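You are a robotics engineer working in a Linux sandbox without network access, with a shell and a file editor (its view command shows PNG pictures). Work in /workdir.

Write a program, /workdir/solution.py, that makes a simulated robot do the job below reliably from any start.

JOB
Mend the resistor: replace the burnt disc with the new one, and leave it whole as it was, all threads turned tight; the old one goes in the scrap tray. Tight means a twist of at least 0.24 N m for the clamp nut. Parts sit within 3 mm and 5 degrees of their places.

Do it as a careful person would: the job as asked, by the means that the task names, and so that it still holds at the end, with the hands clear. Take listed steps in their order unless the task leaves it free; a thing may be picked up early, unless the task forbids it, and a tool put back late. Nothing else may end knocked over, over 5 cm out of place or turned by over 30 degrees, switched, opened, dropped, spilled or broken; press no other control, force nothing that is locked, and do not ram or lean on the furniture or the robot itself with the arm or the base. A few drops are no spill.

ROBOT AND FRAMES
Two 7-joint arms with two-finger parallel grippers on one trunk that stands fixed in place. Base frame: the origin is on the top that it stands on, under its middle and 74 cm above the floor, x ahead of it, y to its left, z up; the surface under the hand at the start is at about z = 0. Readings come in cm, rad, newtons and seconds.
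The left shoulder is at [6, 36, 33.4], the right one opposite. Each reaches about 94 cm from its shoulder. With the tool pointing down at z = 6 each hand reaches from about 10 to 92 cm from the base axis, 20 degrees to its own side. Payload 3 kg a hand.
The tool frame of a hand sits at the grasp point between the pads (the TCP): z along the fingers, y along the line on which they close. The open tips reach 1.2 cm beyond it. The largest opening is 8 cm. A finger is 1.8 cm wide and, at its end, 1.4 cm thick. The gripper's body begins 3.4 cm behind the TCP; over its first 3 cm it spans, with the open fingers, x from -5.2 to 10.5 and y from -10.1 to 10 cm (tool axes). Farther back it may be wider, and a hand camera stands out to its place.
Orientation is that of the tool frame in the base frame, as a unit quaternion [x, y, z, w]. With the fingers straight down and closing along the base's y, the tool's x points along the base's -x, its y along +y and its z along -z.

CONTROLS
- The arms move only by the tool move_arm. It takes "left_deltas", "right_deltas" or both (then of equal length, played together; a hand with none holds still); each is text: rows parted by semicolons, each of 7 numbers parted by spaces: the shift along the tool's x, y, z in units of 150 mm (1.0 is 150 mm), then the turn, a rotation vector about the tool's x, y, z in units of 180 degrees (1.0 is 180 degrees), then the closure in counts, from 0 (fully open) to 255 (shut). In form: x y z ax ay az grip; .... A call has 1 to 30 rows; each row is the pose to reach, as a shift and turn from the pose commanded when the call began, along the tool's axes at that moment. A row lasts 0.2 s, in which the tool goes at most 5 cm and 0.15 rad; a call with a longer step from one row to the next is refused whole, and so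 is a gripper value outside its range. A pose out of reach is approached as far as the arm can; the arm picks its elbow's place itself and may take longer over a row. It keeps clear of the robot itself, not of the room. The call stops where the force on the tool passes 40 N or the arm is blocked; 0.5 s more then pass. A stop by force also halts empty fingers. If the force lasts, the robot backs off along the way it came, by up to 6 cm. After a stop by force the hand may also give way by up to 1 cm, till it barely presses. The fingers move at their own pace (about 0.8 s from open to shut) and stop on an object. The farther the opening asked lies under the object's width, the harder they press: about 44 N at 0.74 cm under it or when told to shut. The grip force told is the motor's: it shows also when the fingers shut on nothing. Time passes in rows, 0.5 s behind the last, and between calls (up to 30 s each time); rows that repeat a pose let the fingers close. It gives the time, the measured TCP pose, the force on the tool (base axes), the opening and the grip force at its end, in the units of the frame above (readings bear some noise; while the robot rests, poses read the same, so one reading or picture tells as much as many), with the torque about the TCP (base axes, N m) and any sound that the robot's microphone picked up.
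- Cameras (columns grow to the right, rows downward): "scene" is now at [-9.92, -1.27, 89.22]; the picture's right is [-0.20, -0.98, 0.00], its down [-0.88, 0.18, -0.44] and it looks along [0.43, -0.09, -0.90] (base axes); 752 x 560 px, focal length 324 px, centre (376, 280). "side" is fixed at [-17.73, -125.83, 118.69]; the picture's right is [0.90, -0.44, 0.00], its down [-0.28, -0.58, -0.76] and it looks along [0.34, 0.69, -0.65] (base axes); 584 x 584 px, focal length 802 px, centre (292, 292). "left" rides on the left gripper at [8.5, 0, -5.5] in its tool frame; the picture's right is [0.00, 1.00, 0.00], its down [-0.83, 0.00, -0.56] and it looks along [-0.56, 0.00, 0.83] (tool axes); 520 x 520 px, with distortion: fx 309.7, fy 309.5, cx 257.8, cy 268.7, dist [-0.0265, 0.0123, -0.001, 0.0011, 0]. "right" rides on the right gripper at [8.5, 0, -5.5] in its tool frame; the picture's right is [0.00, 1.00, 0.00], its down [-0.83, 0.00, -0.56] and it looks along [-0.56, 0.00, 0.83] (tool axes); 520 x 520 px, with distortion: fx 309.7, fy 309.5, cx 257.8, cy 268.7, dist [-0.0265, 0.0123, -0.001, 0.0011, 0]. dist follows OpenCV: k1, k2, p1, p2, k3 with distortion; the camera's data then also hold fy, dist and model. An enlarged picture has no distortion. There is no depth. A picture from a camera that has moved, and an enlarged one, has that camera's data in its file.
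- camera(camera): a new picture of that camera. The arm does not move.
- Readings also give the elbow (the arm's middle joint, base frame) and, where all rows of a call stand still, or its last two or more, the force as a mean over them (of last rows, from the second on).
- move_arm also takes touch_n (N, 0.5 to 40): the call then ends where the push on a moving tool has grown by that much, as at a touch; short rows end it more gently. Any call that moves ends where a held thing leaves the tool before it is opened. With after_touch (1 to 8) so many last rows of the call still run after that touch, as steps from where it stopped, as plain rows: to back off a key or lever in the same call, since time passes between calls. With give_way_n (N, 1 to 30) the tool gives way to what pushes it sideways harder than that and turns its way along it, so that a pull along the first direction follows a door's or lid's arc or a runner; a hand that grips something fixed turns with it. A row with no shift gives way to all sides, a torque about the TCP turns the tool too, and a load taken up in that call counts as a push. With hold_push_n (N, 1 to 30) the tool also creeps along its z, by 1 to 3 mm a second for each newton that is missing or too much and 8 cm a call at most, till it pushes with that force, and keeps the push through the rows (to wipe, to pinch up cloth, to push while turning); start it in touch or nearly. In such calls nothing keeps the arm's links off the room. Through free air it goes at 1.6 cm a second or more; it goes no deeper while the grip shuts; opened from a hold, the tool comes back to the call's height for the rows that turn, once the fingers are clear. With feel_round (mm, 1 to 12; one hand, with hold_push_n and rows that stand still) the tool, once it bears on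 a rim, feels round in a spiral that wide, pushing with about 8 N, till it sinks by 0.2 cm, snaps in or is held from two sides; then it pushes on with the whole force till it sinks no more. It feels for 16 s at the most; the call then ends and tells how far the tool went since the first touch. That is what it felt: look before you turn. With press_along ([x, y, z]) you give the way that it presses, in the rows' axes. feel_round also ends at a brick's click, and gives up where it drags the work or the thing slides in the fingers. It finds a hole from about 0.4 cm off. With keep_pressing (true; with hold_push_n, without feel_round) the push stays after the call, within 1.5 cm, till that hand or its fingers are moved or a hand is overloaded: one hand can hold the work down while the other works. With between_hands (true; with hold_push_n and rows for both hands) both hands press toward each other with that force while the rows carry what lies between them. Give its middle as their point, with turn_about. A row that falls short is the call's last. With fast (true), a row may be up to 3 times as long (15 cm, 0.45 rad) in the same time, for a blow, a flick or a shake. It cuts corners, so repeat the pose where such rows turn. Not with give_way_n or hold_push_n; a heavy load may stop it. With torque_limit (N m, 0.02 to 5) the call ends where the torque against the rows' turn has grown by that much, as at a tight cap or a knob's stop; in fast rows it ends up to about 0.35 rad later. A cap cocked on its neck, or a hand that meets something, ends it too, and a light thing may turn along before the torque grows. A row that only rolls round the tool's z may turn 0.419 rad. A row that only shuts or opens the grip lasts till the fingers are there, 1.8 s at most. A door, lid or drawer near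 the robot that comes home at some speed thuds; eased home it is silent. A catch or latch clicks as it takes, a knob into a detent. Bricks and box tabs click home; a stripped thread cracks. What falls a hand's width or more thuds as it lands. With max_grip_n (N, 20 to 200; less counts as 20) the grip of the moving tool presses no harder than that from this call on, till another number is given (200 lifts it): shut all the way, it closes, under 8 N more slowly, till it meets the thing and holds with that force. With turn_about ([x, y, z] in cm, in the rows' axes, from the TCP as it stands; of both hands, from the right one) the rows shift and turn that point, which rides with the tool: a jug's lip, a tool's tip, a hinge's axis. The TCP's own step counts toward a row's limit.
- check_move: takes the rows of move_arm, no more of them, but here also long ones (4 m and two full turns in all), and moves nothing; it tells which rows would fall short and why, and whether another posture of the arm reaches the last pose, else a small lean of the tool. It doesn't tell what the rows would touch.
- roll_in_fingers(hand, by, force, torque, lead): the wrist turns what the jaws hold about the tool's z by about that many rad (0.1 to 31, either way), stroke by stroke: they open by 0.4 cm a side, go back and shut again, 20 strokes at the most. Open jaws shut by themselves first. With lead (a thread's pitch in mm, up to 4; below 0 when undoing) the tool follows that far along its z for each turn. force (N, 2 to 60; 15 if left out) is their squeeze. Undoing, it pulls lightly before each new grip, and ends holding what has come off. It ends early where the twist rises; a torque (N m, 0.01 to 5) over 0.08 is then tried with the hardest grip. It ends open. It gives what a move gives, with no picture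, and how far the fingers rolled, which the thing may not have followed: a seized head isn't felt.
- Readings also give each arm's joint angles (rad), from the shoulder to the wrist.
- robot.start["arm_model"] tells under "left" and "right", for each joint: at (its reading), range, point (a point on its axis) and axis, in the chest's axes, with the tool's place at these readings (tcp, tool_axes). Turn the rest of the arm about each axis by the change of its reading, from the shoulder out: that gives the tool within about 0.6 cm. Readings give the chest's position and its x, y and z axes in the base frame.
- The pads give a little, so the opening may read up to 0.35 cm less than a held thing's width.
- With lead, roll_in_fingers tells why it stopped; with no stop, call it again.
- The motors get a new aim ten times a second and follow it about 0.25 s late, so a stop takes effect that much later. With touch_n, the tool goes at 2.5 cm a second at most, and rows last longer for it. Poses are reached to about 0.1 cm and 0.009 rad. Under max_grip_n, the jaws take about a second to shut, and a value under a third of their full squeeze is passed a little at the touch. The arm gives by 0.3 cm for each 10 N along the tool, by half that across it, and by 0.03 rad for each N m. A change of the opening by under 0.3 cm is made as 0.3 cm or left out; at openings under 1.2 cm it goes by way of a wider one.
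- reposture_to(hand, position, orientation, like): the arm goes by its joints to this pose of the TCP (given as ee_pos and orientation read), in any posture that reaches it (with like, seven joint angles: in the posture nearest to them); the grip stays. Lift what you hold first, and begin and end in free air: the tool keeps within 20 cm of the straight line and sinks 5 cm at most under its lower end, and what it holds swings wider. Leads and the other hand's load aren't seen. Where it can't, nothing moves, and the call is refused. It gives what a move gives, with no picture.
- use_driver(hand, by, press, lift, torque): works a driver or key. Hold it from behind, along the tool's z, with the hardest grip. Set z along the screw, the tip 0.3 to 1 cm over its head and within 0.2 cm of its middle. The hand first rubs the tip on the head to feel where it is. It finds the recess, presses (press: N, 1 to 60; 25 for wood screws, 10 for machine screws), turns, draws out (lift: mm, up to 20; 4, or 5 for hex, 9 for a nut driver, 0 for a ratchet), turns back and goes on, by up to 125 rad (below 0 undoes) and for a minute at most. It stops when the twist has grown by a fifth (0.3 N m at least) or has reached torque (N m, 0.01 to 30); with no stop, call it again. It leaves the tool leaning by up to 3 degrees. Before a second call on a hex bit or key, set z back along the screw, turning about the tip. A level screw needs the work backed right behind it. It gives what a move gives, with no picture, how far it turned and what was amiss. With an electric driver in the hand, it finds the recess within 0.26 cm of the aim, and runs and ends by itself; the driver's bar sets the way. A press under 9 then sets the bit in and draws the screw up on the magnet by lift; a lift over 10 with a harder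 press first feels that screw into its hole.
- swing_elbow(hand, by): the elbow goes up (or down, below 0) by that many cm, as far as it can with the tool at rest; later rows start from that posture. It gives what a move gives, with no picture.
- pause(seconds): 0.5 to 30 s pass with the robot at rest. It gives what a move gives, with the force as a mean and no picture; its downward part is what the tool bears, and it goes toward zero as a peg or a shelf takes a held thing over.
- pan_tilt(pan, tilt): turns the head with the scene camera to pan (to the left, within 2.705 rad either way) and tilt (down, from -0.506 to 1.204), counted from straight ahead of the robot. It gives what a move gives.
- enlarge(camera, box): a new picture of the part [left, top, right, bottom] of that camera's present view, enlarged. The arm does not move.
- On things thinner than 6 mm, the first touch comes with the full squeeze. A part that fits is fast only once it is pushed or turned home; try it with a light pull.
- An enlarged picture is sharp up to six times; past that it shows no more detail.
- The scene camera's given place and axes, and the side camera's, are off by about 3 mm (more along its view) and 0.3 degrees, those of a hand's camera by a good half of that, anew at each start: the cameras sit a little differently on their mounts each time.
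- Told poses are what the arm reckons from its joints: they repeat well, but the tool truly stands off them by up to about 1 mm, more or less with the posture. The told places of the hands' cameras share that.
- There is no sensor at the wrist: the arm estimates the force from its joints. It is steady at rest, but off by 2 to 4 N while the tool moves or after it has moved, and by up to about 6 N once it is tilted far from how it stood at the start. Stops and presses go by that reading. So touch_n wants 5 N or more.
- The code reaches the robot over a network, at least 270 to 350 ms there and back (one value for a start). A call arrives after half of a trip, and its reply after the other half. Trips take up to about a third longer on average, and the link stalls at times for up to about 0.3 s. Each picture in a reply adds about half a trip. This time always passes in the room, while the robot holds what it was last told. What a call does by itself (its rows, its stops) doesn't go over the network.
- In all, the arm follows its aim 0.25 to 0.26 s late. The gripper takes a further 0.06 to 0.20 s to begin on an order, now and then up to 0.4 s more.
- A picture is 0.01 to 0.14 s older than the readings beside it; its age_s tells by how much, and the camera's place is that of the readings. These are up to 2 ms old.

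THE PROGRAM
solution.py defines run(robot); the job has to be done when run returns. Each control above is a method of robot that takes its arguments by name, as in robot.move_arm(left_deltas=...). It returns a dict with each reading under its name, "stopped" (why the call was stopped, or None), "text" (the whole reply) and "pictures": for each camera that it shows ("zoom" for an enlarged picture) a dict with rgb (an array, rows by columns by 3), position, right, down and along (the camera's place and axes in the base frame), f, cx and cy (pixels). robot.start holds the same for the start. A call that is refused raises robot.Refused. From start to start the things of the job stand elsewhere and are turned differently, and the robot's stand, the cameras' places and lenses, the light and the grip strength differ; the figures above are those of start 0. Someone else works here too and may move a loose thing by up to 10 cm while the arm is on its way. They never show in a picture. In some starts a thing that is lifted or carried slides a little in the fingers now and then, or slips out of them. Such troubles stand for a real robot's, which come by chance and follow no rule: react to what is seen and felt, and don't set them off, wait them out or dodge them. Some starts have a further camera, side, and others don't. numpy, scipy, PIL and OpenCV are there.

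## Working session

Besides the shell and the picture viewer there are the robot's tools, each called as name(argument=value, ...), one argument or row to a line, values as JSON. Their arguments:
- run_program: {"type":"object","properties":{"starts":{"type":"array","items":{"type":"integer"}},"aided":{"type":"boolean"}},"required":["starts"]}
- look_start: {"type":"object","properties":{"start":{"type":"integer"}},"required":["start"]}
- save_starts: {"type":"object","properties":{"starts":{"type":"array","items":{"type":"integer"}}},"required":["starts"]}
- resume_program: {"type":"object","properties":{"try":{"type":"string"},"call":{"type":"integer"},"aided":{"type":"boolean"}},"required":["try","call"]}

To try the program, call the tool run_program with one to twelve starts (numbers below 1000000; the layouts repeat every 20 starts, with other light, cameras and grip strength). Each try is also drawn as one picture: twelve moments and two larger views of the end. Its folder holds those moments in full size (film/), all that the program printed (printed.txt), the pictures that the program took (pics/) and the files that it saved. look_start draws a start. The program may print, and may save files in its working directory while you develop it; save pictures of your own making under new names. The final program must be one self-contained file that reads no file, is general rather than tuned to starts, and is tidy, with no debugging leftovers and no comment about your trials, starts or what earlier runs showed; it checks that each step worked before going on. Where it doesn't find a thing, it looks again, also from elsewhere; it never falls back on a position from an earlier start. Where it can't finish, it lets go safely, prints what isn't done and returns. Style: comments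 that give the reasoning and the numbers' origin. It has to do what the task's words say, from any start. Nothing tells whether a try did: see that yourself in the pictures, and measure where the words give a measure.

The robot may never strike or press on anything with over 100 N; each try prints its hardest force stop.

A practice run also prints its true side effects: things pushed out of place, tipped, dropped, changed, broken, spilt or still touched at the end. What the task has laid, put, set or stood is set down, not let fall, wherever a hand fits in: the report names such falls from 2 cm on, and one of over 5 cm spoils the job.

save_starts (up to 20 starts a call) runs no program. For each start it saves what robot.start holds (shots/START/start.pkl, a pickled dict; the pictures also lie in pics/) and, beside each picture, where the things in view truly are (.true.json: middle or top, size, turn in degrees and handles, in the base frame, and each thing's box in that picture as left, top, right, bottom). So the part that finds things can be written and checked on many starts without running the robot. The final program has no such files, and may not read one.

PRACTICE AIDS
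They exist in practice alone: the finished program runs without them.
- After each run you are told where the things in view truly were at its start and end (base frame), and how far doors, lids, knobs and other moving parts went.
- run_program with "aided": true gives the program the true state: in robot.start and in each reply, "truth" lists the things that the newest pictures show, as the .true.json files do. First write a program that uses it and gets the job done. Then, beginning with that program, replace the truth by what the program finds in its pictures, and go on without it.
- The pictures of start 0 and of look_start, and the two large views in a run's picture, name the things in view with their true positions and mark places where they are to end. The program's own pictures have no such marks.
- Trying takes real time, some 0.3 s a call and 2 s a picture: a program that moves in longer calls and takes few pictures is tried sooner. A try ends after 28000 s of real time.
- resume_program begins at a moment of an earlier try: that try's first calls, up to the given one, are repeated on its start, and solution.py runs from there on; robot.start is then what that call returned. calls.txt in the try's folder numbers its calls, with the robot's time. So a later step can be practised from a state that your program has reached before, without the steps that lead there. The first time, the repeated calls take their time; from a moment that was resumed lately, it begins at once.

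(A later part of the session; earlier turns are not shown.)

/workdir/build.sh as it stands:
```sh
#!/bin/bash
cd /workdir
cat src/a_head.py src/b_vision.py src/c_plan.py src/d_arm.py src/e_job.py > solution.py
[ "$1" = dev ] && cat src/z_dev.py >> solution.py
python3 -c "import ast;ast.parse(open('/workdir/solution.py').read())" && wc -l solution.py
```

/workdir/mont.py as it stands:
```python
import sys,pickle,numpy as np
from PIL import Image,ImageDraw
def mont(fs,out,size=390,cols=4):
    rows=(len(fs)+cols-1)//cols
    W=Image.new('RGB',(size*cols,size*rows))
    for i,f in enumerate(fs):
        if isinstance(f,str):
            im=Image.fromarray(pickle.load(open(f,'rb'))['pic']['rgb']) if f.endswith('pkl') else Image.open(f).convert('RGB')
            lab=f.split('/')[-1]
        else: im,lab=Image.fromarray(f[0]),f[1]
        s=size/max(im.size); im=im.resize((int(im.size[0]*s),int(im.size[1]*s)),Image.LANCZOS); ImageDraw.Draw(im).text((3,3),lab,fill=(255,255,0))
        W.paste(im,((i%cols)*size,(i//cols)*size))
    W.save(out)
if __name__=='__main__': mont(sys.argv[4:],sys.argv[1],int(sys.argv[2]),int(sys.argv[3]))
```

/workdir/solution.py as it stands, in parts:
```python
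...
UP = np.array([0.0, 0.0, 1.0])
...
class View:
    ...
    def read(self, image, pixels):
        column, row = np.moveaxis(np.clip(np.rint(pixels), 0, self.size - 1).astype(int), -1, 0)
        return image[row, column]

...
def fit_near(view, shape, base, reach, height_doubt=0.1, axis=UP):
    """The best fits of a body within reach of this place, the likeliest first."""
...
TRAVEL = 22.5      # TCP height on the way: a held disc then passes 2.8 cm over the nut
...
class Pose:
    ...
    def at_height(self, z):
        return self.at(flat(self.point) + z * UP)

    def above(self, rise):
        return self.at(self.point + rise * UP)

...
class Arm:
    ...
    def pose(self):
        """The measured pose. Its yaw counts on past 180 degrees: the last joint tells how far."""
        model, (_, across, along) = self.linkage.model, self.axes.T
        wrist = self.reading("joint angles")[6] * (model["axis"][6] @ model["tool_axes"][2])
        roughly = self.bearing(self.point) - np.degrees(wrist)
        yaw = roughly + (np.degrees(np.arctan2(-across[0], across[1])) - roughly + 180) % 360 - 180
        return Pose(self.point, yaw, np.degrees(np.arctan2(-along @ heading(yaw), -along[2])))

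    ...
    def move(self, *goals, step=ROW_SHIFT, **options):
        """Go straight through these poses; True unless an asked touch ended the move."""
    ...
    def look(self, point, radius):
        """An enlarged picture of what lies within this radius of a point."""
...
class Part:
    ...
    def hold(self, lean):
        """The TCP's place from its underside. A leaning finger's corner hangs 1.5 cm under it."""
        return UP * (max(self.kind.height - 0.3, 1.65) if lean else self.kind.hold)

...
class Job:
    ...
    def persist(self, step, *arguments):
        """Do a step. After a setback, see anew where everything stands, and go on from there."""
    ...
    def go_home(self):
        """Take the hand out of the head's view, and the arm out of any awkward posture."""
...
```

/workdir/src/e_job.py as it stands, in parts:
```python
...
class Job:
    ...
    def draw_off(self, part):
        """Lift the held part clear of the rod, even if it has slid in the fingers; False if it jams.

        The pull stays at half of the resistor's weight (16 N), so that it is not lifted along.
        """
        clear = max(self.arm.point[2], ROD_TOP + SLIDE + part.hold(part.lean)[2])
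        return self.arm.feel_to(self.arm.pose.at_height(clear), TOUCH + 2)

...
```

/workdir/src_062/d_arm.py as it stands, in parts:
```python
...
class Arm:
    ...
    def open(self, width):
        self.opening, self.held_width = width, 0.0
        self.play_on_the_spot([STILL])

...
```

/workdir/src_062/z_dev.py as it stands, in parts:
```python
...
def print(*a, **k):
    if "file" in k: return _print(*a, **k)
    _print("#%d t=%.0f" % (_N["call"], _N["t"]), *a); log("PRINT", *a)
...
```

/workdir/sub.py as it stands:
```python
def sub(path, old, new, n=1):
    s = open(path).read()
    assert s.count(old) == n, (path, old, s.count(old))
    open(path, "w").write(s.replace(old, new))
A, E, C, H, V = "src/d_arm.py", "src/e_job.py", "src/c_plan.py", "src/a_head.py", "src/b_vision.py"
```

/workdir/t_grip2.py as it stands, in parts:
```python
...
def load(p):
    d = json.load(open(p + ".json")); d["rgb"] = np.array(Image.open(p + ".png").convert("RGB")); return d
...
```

```bash
cd /workdir && python3 - <<'EOF'
from sub import *
sub(E, '''        """Lift the held part clear of the rod, even if it has slid in the fingers; False if it jams.
''', '''        """Lift the held part clear of the rod, even if it slid in the fingers; False if it jams.
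''')
EOF
./build.sh; for r in 063_start308 063_start303; do echo $r; grep -n reposture runs/$r/calls.txt | tr '\n' ';'; echo; python3 - $r <<'EOF'
import json,glob,sys,os,numpy as np
run="runs/"+sys.argv[1]
calls=[l.split() for l in open(run+"/calls.txt")]
en=[c for c in calls if c[3]=="enlarge"]
fs=sorted(glob.glob(run+"/pics/*_zoom.json"))
d0 = json.load(open(run + "/pics/000_right.json")); A0 = np.diag([-1., 1, -1]); C0 = np.array([d0["right"], d0["down"], d0["along"]]).T
for c,f in zip(en,fs):
    if not 72<int(c[0])<290: continue
    d=json.load(open(f)); C = np.array([d["right"], d["down"], d["along"]]).T; ax=C@C0.T@A0
    tcp=np.array(d["position"])-ax@[8.5,0,-5.5]
    print(c[0],c[1],os.path.basename(f)[:3],"head" if d["position"][2]>70 else (tcp.round(0).tolist(), round(np.degrees(np.arctan2(-ax[0,1],ax[1,1]))), round(np.degrees(np.arccos(min(1,-ax[2,2]))))), end=" | ")
print()
EOF
done
```

```text
1446 solution.py
063_start308
4:4 9.2 s reposture_to;190:190 384.7 s reposture_to;201:201 406.8 s reposture_to;205:205 413.0 s reposture_to;376:376 702.9 s reposture_to;
76 149.5 098 ([33.0, -7.0, 8.0], 153, 1) | 82 157.8 105 ([35.0, -7.0, 9.0], 153, 0) | 85 163.7 108 ([26.0, 4.0, 22.0], 153, 0) | 92 179.1 117 ([37.0, 27.0, 8.0], 138, 0) | 98 187.7 123 ([38.0, 25.0, 8.0], 138, 0) | 101 192.4 127 ([26.0, 5.0, 23.0], 138, 0) | 104 196.5 130 ([26.0, 4.0, 22.0], 138, 0) | 111 214.9 139 ([47.0, -24.0, 9.0], 78, 1) | 117 223.4 145 ([47.0, -26.0, 9.0], 78, 0) | 120 229.8 149 ([26.0, 4.0, 22.0], 78, 37) | 127 251.5 157 ([19.0, -9.0, 9.0], 167, 37) | 132 261.6 164 head | 136 275.1 169 ([34.0, 34.0, 9.0], -177, 37) | 142 284.0 175 ([41.0, 34.0, 9.0], -177, 37) | 145 288.6 178 ([26.0, 4.0, 22.0], 168, 37) | 148 292.7 182 ([26.0, 5.0, 22.0], 168, 37) | 156 314.2 191 ([37.0, -24.0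, 22.0], 3, 30) | 162 322.9 198 ([29.0, -24.0, 10.0], 3, 30) | 165 329.5 201 ([26.0, 24.0, 9.0], 3, 37) | 171 341.0 208 ([33.0, 5.0, 22.0], 3, 37) | 172 341.5 209 ([33.0, 5.0, 22.0], 3, 37) | 178 351.7 215 ([26.0, 5.0, 22.0], 3, 37) | 182 360.6 220 ([41.0, 35.0, 9.0], -178, 37) | 191 385.0 230 head | 196 396.6 235 ([41.0, 35.0, 9.0], -57, 37) | 202 407.2 242 head | 206 413.4 246 head | 216 425.1 256 ([48.0, 31.0, 9.0], 153, 37) | 222 437.4 263 ([20.0, 8.0, 22.0], 153, 37) | 223 437.9 264 ([20.0, 8.0, 22.0], 153, 37) | 230 448.5 271 ([26.0, 5.0, 23.0], 152, 37) | 233 455.0 275 ([47.0, -26.0, 9.0], 93, 0) | 240 469.0 282 ([26.0, 6.0, 22.0], 93, 0) | 241 469.6 283 ([26.0, 6.0, 22.0], 93, 0) | 248 479.1 291 ([26.0, 4.0, 22.0], 93, 1) | 251 483.6 294 ([38.0, 25.0, 8.0], 123, 0) | 257 494.9 300 ([25.0, 6.0, 22.0], 123, 0) | 258 495.5 301 ([25.0, 6.0, 22.0], 123, 0) | 265 504.1 308 ([26.0, 4.0, 22.0], 123, 0) | 268 508.9 312 ([35.0, -8.0, 8.0], 123, 0) | 273 522.3 317 ([25.0, 3.0, 22.0], -115, 0) | 274 522.9 318 ([25.0, 3.0, 22.0], -114, 0) | 285 559.3 330 ([26.0, 4.0, 18.0], -114, 0) | 
063_start303
4:4 9.2 s reposture_to;132:132 271.8 s reposture_to;353:353 658.0 s reposture_to;
76 149.8 098 ([30.0, 23.0, 9.0], -130, 0) | 82 158.9 105 ([31.0, 25.0, 9.0], -130, 0) | 85 165.6 108 ([31.0, -5.0, 23.0], -130, 0) | 93 188.5 119 ([39.0, 11.0, 8.0], -41, 0) | 99 197.3 125 ([37.0, 13.0, 8.0], -41, 0) | 102 202.0 129 ([31.0, -5.0, 22.0], -40, 1) | 105 206.3 132 ([31.0, -5.0, 23.0], -40, 0) | 112 223.2 140 ([42.0, 23.0, 9.0], -40, 0) | 118 232.0 147 ([40.0, 25.0, 9.0], -40, 0) | 121 236.7 150 ([31.0, -5.0, 23.0], -41, 37) | 133 272.1 164 head | 136 279.9 168 ([16.0, -2.0, 9.0], 94, 37) | 142 289.1 174 ([16.0, -9.0, 9.0], 94, 37) | 145 294.0 178 ([31.0, -6.0, 22.0], 94, 37) | 148 298.2 181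 ([31.0, -6.0, 22.0], 94, 37) | 155 316.1 189 ([38.0, -29.0, 22.0], 50, 30) | 161 325.4 196 ([33.0, -35.0, 10.0], 49, 30) | 164 332.1 199 ([22.0, 13.0, 9.0], 50, 37) | 170 343.8 206 ([35.0, -0.0, 23.0], 49, 37) | 171 344.5 207 ([35.0, -0.0, 23.0], 49, 37) | 177 355.2 213 ([31.0, -6.0, 22.0], 50, 37) | 180 360.1 217 ([16.0, -9.0, 9.0], 94, 37) | 186 372.1 223 ([31.0, 2.0, 22.0], 95, 37) | 187 372.7 224 ([31.0, 2.0, 22.0], 95, 37) | 193 382.4 231 ([31.0, -6.0, 22.0], 95, 37) | 196 387.0 234 ([40.0, 25.0, 9.0], 95, 0) | 202 399.0 240 ([31.0, -4.0, 22.0], 95, 1) | 203 399.6 241 ([31.0, -4.0, 22.0], 95, 1) | 209 408.4 248 ([31.0, -6.0, 22.0], 95, 0) | 213 417.4 252 ([37.0, 13.0, 8.0], -40, 0) | 219 428.4 259 ([33.0, -7.0, 22.0], -40, 1) | 220 429.2 260 ([33.0, -7.0, 22.0], -40, 1) | 226 437.1 266 ([31.0, -5.0, 22.0], -41, 0) | 229 441.8 269 ([31.0, 25.0, 8.0], -40, 0) | 236 462.7 277 ([30.0, -7.0, 22.0], -127, 0) | 237 463.4 278 ([30.0, -7.0, 22.0], -127, 0) | 246 480.2 288 ([31.0, -5.0, 18.0], -127, 0) | 254 495.7 297 ([31.0, -5.0, 18.0], -128, 0) | 262 510.8 305 ([31.0, -5.0, 18.0], -128, 0) | 270 524.9 314 ([31.0, -5.0, 18.0], -127, 1) | 278 539.3 322 ([31.0, -5.0, 17.0], -127, 0) | 286 553.3 331 ([31.0, -5.0, 17.0], -128, 0) | 
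```

```bash
cd /workdir && sed -n 178,218p runs/063_start308/calls.txt | tr '\n' ';'; echo; sed -n 120,136p runs/063_start303/calls.txt | tr '\n' ';'; P=runs/063_start308/pics; python3 mont.py tmp/m308.png 500 3 $P/220_zoom.png $P/230_zoom.png $P/235_zoom.png $P/242_zoom.png $P/246_zoom.png $P/256_zoom.png
```

```text
178 351.7 s enlarge;179 352.4 s check_move;180 358.2 s move_arm;181 360.2 s move_arm;182 360.6 s enlarge;183 361.8 s move_arm;184 365.4 s move_arm;185 367.2 s move_arm;186 368.9 s move_arm;187 369.2 s check_move;188 374.6 s move_arm;189 378.6 s move_arm;190 384.7 s reposture_to;191 385.0 s enlarge;192 387.0 s check_move;193 387.3 s check_move;194 393.5 s move_arm;195 396.3 s move_arm;196 396.6 s enlarge;197 397.8 s move_arm;198 398.2 s check_move;199 403.6 s move_arm;200 405.8 s move_arm;201 406.8 s reposture_to;202 407.2 s enlarge;203 409.0 s check_move;204 412.0 s move_arm;205 413.0 s reposture_to;206 413.4 s enlarge;207 414.3 s check_move;208 414.6 s check_move;209 414.9 s check_move;210 415.2 s check_move;211 415.5 s check_move;212 416.2 s check_move;213 416.6 s check_move;214 422.1 s move_arm;215 424.8 s move_arm;216 425.1 s enlarge;217 426.4 s move_arm;218 430.1 s move_arm;
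120 236.3 s move_arm;121 236.7 s enlarge;122 238.1 s move_arm;123 243.2 s move_arm;124 244.9 s move_arm;125 248.7 s move_arm;126 249.2 s check_move;127 254.6 s move_arm;128 260.1 s move_arm;129 260.4 s check_move;130 265.9 s move_arm;131 267.8 s move_arm;132 271.8 s reposture_to;133 272.1 s enlarge;134 274.4 s check_move;135 279.6 s move_arm;136 279.9 s enlarge;
```

View /workdir/tmp/m308.png

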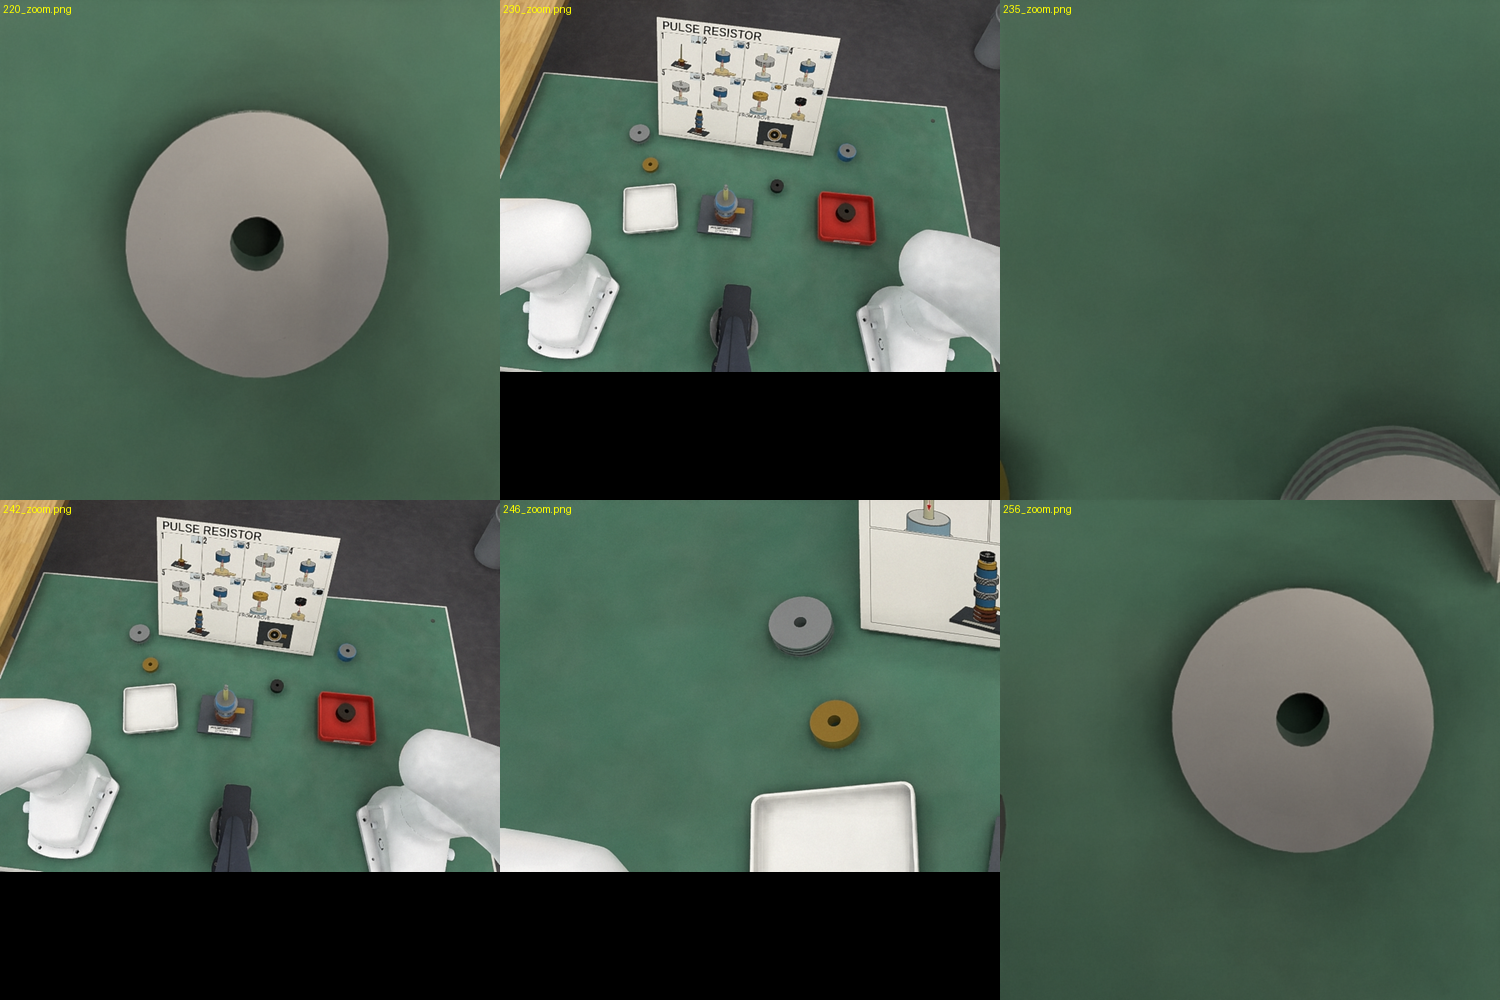

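```bash
cd /workdir && cat > src/t_slid.py <<'EOF'

# test: the nut is gripped 1.2 cm too high; the grip check is honest at first, then fooled
_plan = dict(high=0, lies=0)
def _state(self, tag):
    T = self.arm.reply.get("truth") or []
    print(tag, self.arm.point, [(t["centre"], t["yaw"], t["tilt"]) for t in T if t["name"] == "clamp nut" or (t["name"] == "blue disc" and t["centre"][2] < 12)])
_close_on = Job.close_on
def _close_high(self, part, pose):
    if part.where == "mat" and _plan["high"]:
        _plan["high"] -= 1; pose = pose.above(1.1)
    _close_on(self, part, pose)
Job.close_on = _close_high
_measure = Job.measure_grip
def _fooled(self, part):
    out = _measure(self, part); _state(self, "grip " + str(out))
    if out is None and _plan["lies"]:
        _plan["lies"] -= 1
        base = self.arm.point - part.hold(0) - 1.1 * UP
        view = self.arm.look(base + UP, 3.0)
        fit = fit_near(view, part.kind.shape, base, 0.6, height_doubt=0.3)[0]
        return (fit.base + 0.8 * UP - self.arm.point) @ self.arm.axes, 0.0
    return out
Job.measure_grip = _fooled
_draw = Job.draw_off
def _draw_logged(self, part):
    out = _draw(self, part); _state(self, "draw_off " + str(out)); return out
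Job.draw_off = _draw_logged
def _test_mend(self):
    self.persist(self.get_ready); self.persist(self.calibrate)
    self.persist(self.bring, self.nut, "mat")
    _plan.update(high=1)
    self.persist(self.bring, self.nut, "rod"); _state(self, "mounted")
    self.arm.move(self.arm.pose.at_height(TRAVEL))
    self.persist(self.bring, self.nut, "mat")
    _plan.update(high=1, lies=3)
    self.persist(self.bring, self.nut, "rod"); _state(self, "mounted")
    self.persist(self.tighten)
    self.go_home()
Job.mend = _test_mend
EOF
./build.sh dev && cat src/t_slid.py >> solution.py && python3 -c "import ast;ast.parse(open('solution.py').read())"
```

```text
1527 solution.py
```

run_program(
  starts=[15,3,8,19],
  aided=true,
)

```text
start 15: the program ran to its end; ended at 540 s after 268 calls; force stops 0; side effects: none; picture: runs/071_start15/film.png
truly, at the start (base frame, cm): blue disc middle [31.0, -0.5, 6.1], turned -90.0 degrees; cooling fin middle [31.0, -0.5, 7.9], turned -90.0 degrees; new disc middle [41.3, 26.5, 1.5], turned -1.0 degrees; cooling fin middle [31.0, -0.5, 11.5], turned -90.0 degrees; blue disc middle [31.0, -0.5, 13.3], turned -90.0 degrees; brass pressure plate middle [31.0, -0.5, 15.0], turned -90.0 degrees; clamp nut middle [31.0, -0.5, 16.5], turned -90.0 degrees; burnt disc middle [31.0, -0.5, 9.7], turned -90.0 degrees; pulse scrap top [33.0, -29.5, 0.4], turned -90.0 degrees; leaflet middle [61.9, -7.2, 13.3], turned -89.0 degrees; spares dish middle [41.3, 26.5, 0.8], turned -91.0 degrees; scrap tray middle [33.0, -29.5, 1.5], turned -90.0 degrees
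truly, at the end (base frame, cm): blue disc middle [30.8, -0.5, 6.1], turned -86.0 degrees; cooling fin middle [30.8, -0.5, 7.9], turned -86.0 degrees; new disc middle [41.3, 26.5, 1.5], turned -1.0 degrees; cooling fin middle [30.8, -0.5, 11.5], turned -86.0 degrees; blue disc middle [30.8, -0.5, 13.3], turned -86.0 degrees; brass pressure plate middle [30.9, -0.5, 15.0], turned -86.0 degrees; clamp nut middle [30.8, -0.5, 16.5], turned 149.0 degrees; burnt disc middle [30.8, -0.5, 9.7], turned -86.0 degrees; pulse scrap top [33.0, -29.5, 0.4], turned -90.0 degrees
#73 t=140 draw_off True [31.12 -0.48 20.4 ] [([31.0, -0.5, 6.1], -90.0, 0), ([31.1, -0.5, 19.7], 55.0, 1)]
#91 t=177 grip None [29.85 -2.2  22.63] [([31.0, -0.5, 6.1], -90.0, 0), ([29.9, -2.2, 20.9], 55.0, 1)]
#109 t=214 grip (array([ 0.04, -0.  ,  1.59]), np.float64(-0.3024158827100198)) [30.04 -2.1  22.46] [([31.0, -0.5, 6.1], -90.0, 0), ([30.0, -2.2, 21.7], 56.0, 0)]
#116 t=230 mounted [31.02 -0.6  17.95] [([31.0, -0.5, 6.1], -90.0, 0), ([31.0, -0.5, 17.2], -104.0, 0)]
#128 t=254 draw_off True [30.99 -0.48 20.33] [([31.0, -0.5, 6.1], -90.0, 0), ([31.1, -0.4, 19.6], -177.0, 0)]
#146 t=290 grip None [29.9  -2.27 22.54] [([31.0, -0.5, 6.1], -90.0, 0), ([29.9, -2.3, 20.8], -177.0, 0)]
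#157 t=346 Setback: the clamp nut did not go on the rod.
#161 t=352 draw_off False [30.72 -0.49 18.98] [([30.7, -0.5, 6.1], -86.0, 0), ([30.7, -0.5, 17.3], -179.0, 0)]
#170 t=375 mounted [30.63 -0.27 22.48] [([30.7, -0.5, 6.1], -86.0, 0), ([30.7, -0.5, 17.3], -179.0, 0)]
#268 t=540 The resistor is mended, and the burnt disc is in the scrap tray.
#268 t=540 end

start 3: the program ran to its end; ended at 699 s after 356 calls; force stops 0; side effects: none; picture: runs/071_start3/film.png
truly, at the start (base frame, cm): blue disc middle [31.0, -5.5, 6.1], turned -90.0 degrees; cooling fin middle [31.0, -5.5, 7.9], turned -90.0 degrees; new disc middle [22.0, 13.3, 1.5], turned -30.0 degrees; cooling fin middle [31.0, -5.5, 11.5], turned -90.0 degrees; blue disc middle [31.0, -5.5, 13.3], turned -90.0 degrees; brass pressure plate middle [31.0, -5.5, 15.0], turned -90.0 degrees; clamp nut middle [31.0, -5.5, 16.5], turned -90.0 degrees; burnt disc middle [31.0, -5.5, 9.7], turned -90.0 degrees; pulse scrap top [33.0, -34.5, 0.4], turned -90.0 degrees; leaflet middle [56.2, -4.7, 13.3], turned -94.0 degrees; scrap tray middle [33.0, -34.5, 1.5], turned -90.0 degrees; resistor foot middle [31.0, -5.5, 8.5], turned -90.0 degrees
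truly, at the end (base frame, cm): blue disc middle [31.2, -6.0, 6.1], turned -89.0 degrees; cooling fin middle [31.2, -6.0, 7.9], turned -89.0 degrees; new disc middle [22.0, 13.3, 1.5], turned -30.0 degrees; cooling fin middle [31.2, -6.0, 11.5], turned -89.0 degrees; blue disc middle [31.2, -6.0, 13.3], turned -89.0 degrees; brass pressure plate middle [31.2, -6.0, 15.0], turned -89.0 degrees; clamp nut middle [31.1, -5.9, 16.5], turned -6.0 degrees; burnt disc middle [31.2, -6.0, 9.7], turned -89.0 degrees; pulse scrap top [33.0, -34.5, 0.4], turned -90.0 degrees
#73 t=139 draw_off True [30.95 -5.57 20.31] [([31.0, -5.5, 6.1], -90.0, 0), ([31.0, -5.5, 19.6], 52.0, 0)]
#85 t=159 Setback: the clamp nut is not where it was.
#106 t=209 grip None [29.61 -7.06 22.51] [([31.0, -5.5, 6.1], -90.0, 0), ([29.7, -7.0, 20.5], -90.0, 0)]
#124 t=241 grip (array([ 0.12, -0.04,  1.53]), np.float64(-0.05179814650195783)) [29.74 -7.11 22.6 ] [([31.0, -5.5, 6.1], -90.0, 0), ([29.8, -7.1, 21.9], -91.0, 1)]
#131 t=256 mounted [30.91 -5.53 17.96] [([30.9, -5.5, 6.1], -90.0, 0), ([30.9, -5.5, 17.2], 109.0, 0)]
#143 t=280 draw_off True [30.83 -5.57 20.37] [([30.9, -5.5, 6.1], -90.0, 0), ([30.9, -5.5, 19.7], 37.0, 0)]
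#161 t=312 grip None [29.63 -7.13 22.56] [([30.9, -5.5, 6.1], -90.0, 0), ([29.7, -7.1, 20.7], 37.0, 0)]
#172 t=344 Setback: the clamp nut did not go on the rod.
#174 t=346 draw_off True [30.95 -5.72 20.38] [([31.0, -5.8, 6.1], -90.0, 0), ([31.0, -5.7, 18.6], 38.0, 2)]
#182 t=366 grip None [29.8  -7.25 22.35] [([31.0, -5.8, 6.1], -90.0, 0), ([29.8, -7.3, 20.6], 45.0, 4)]
#193 t=401 Setback: the clamp nut did not go on the rod.
#195 t=403 draw_off True [31.16 -5.71 20.36] [([31.0, -5.9, 6.1], -89.0, 0), ([31.2, -5.7, 18.8], 49.0, 0)]
#203 t=423 grip None [29.79 -7.12 22.5 ] [([31.0, -5.9, 6.1], -89.0, 0), ([29.8, -7.1, 20.9], 51.0, 0)]
#214 t=460 Setback: the clamp nut did not go on the rod.
#217 t=463 draw_off True [31.25 -5.88 20.33] [([31.1, -6.0, 6.1], -88.0, 0), ([31.3, -5.9, 18.7], 55.0, 1)]
#225 t=483 grip None [29.83 -7.48 22.46] [([31.1, -6.0, 6.1], -88.0, 0), ([29.9, -7.5, 20.9], 52.0, 2)]
#245 t=528 grip (array([ 0.12, -0.03,  1.58]), np.float64(-0.10130262508916246)) [29.75 -7.54 22.52] [([31.1, -6.0, 6.1], -88.0, 0), ([29.8, -7.5, 21.8], 53.0, 0)]
#252 t=543 mounted [31.09 -5.85 17.92] [([31.1, -6.0, 6.1], -88.0, 0), ([31.1, -6.0, 17.2], -107.0, 0)]
#353 t=698 The resistor is mended, and the burnt disc is in the scrap tray.
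#353 t=698 end

start 8: the program ran to its end; ended at 709 s after 344 calls; force stops 1, the hardest at 40 N; side effects: none; picture: runs/071_start8/film.png
truly, at the start (base frame, cm): blue disc middle [26.0, 4.5, 6.1], turned -90.0 degrees; cooling fin middle [26.0, 4.5, 7.9], turned -90.0 degrees; new disc middle [25.9, 23.1, 1.5], turned 12.0 degrees; cooling fin middle [26.0, 4.5, 11.5], turned -90.0 degrees; blue disc middle [26.0, 4.5, 13.3], turned -90.0 degrees; brass pressure plate middle [26.0, 4.5, 15.0], turned -90.0 degrees; clamp nut middle [26.0, 4.5, 16.5], turned -90.0 degrees; burnt disc middle [26.0, 4.5, 9.7], turned -90.0 degrees; pulse scrap top [28.0, -24.5, 0.4], turned -90.0 degrees; leaflet middle [56.3, 3.8, 13.3], turned -93.0 degrees; spares dish middle [25.9, 23.1, 0.8], turned -78.0 degrees
truly, at the end (base frame, cm): blue disc middle [25.9, 4.6, 6.1], turned -81.0 degrees; cooling fin middle [25.9, 4.6, 7.9], turned -81.0 degrees; new disc middle [25.9, 23.1, 1.5], turned 12.0 degrees; cooling fin middle [26.0, 4.6, 11.5], turned -81.0 degrees; blue disc middle [25.9, 4.6, 13.3], turned -81.0 degrees; brass pressure plate middle [25.9, 4.6, 15.0], turned -81.0 degrees; clamp nut middle [25.9, 4.6, 16.5], turned 167.0 degrees; burnt disc middle [25.9, 4.6, 9.7], turned -81.0 degrees; pulse scrap top [28.0, -24.5, 0.4], turned -90.0 degrees
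#73 t=143 draw_off True [26.02  4.64 20.25] [([26.1, 4.6, 6.1], -89.0, 0), ([26.1, 4.8, 19.5], 65.0, 0)]
#91 t=177 grip None [25.32  2.64 22.59] [([26.1, 4.6, 6.1], -89.0, 0), ([25.3, 2.7, 20.8], 65.0, 0)]
#109 t=214 grip (array([0.04, 0.01, 1.57]), np.float64(0.19242791860682507)) [25.2   2.68 22.54] [([26.1, 4.6, 6.1], -89.0, 0), ([25.2, 2.7, 21.9], 66.0, 1)]
#115 t=227 mounted [26.2   4.69 17.92] [([26.1, 4.6, 6.1], -89.0, 0), ([26.1, 4.6, 17.2], -94.0, 0)]
#127 t=251 draw_off True [26.05  4.56 20.4 ] [([26.1, 4.6, 6.1], -89.0, 0), ([26.0, 4.6, 19.7], -166.0, 0)]
#145 t=288 grip None [25.22  2.74 22.45] [([26.1, 4.6, 6.1], -89.0, 0), ([25.2, 2.7, 20.7], -166.0, 0)]
#156 t=335 Setback: the clamp nut did not go on the rod.
#158 t=338 draw_off True [25.82  4.37 20.31] [([25.8, 4.6, 6.1], -87.0, 0), ([25.8, 4.5, 18.6], -164.0, 9)]
#167 t=359 grip None [25.03  2.52 22.57] [([25.8, 4.6, 6.1], -87.0, 0), ([25.0, 2.5, 20.8], -164.0, 7)]
#178 t=398 Setback: the clamp nut did not go on the rod.
#180 t=400 draw_off True [26.23  4.66 20.32] [([25.9, 4.6, 6.1], -87.0, 0), ([26.2, 4.6, 18.6], -164.0, 2)]
#189 t=421 grip None [25.18  2.76 22.37] [([25.9, 4.6, 6.1], -87.0, 0), ([25.1, 2.7, 20.7], -161.0, 4)]
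#200 t=470 Setback: the clamp nut did not go on the rod.
#202 t=472 draw_off True [25.85  4.6  20.32] [([25.9, 4.5, 6.1], -81.0, 0), ([25.9, 4.6, 18.7], -154.0, 0)]
#211 t=493 grip None [25.07  2.7  22.45] [([25.9, 4.5, 6.1], -81.0, 0), ([25.0, 2.6, 20.9], -152.0, 1)]
#229 t=530 grip (array([-0.03,  0.02,  1.55]), np.float64(-0.09609803731095753)) [25.09  2.8  22.49] [([25.9, 4.5, 6.1], -81.0, 0), ([25.0, 2.7, 21.8], -151.0, 0)]
#235 t=543 mounted [25.84  4.43 17.91] [([25.8, 4.5, 6.1], -81.0, 0), ([25.8, 4.5, 17.2], 48.0, 0)]
#344 t=709 The resistor is mended, and the burnt disc is in the scrap tray.
#344 t=709 end

start 19: the program ran to its end; ended at 752 s after 370 calls; force stops 0; side effects: none; picture: runs/071_start19/film.png
truly, at the start (base frame, cm): blue disc middle [21.0, 4.5, 6.1], turned -90.0 degrees; cooling fin middle [21.0, 4.5, 7.9], turned -90.0 degrees; new disc middle [23.0, 32.2, 1.5], turned -32.0 degrees; cooling fin middle [21.0, 4.5, 11.5], turned -90.0 degrees; blue disc middle [21.0, 4.5, 13.3], turned -90.0 degrees; brass pressure plate middle [21.0, 4.5, 15.0], turned -90.0 degrees; clamp nut middle [21.0, 4.5, 16.5], turned -90.0 degrees; burnt disc middle [21.0, 4.5, 9.7], turned -90.0 degrees; pulse scrap top [23.0, -24.5, 0.4], turned -90.0 degrees; leaflet middle [51.5, 6.4, 13.3], turned -90.0 degrees; spares dish middle [23.0, 32.2, 0.8], turned -122.0 degrees
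truly, at the end (base frame, cm): blue disc middle [21.0, 4.6, 6.1], turned -86.0 degrees; cooling fin middle [21.0, 4.6, 7.9], turned -86.0 degrees; new disc middle [23.0, 32.2, 1.5], turned -32.0 degrees; cooling fin middle [21.0, 4.6, 11.5], turned -86.0 degrees; blue disc middle [21.0, 4.6, 13.3], turned -86.0 degrees; brass pressure plate middle [21.0, 4.6, 15.0], turned -83.0 degrees; clamp nut middle [21.0, 4.6, 16.5], turned -81.0 degrees; burnt disc middle [21.0, 4.6, 9.7], turned -86.0 degrees; pulse scrap top [23.0, -24.5, 0.4], turned -90.0 degrees
#73 t=139 draw_off True [21.05  4.53 20.41] [([21.0, 4.5, 6.1], -90.0, 0), ([21.0, 4.5, 19.7], 50.0, 0)]
#86 t=166 Setback: the clamp nut is not where it was.
#148 t=270 grip (array([0.12, 0.01, 1.51]), np.float64(0.025899241884336635)) [20.33  2.66 22.5 ] [([21.0, 4.5, 6.1], -90.0, 0), ([20.3, 2.7, 21.8], -166.0, 0)]
#157 t=289 mounted [21.02  4.55 17.91] [([21.0, 4.6, 6.1], -90.0, 0), ([21.0, 4.6, 17.2], 34.0, 0)]
#169 t=313 draw_off True [21.09  4.51 20.35] [([21.0, 4.6, 6.1], -90.0, 0), ([21.1, 4.5, 19.6], -38.0, 0)]
#189 t=358 grip None [20.38  2.63 22.44] [([21.0, 4.6, 6.1], -90.0, 0), ([20.4, 2.6, 20.7], -37.0, 1)]
#200 t=415 Setback: the clamp nut did not go on the rod.
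#201 t=416 draw_off True [21.4   4.42 20.36] [([21.0, 4.5, 6.1], -90.0, 0), ([21.4, 4.4, 18.6], -36.0, 0)]
#210 t=440 grip None [20.46  2.6  22.54] [([21.0, 4.5, 6.1], -90.0, 0), ([20.4, 2.6, 20.8], -37.0, 1)]
#221 t=477 Setback: the clamp nut did not go on the rod.
#223 t=480 draw_off True [20.89  4.6  20.37] [([21.0, 4.4, 6.1], -90.0, 0), ([20.9, 4.6, 18.7], -36.0, 1)]
#232 t=503 grip None [20.32  2.72 22.58] [([21.0, 4.4, 6.1], -90.0, 0), ([20.3, 2.7, 20.9], -36.0, 2)]
#243 t=544 Setback: the clamp nut did not go on the rod.
#247 t=548 draw_off False [21.19  4.52 18.89] [([21.2, 4.5, 6.1], -89.0, 0), ([21.2, 4.5, 17.3], -35.0, 0)]
#256 t=574 mounted [21.42  4.88 22.68] [([21.2, 4.5, 6.1], -89.0, 0), ([21.1, 4.5, 17.3], -35.0, 0)]
#370 t=752 The resistor is mended, and the burnt disc is in the scrap tray.
#370 t=752 end
```

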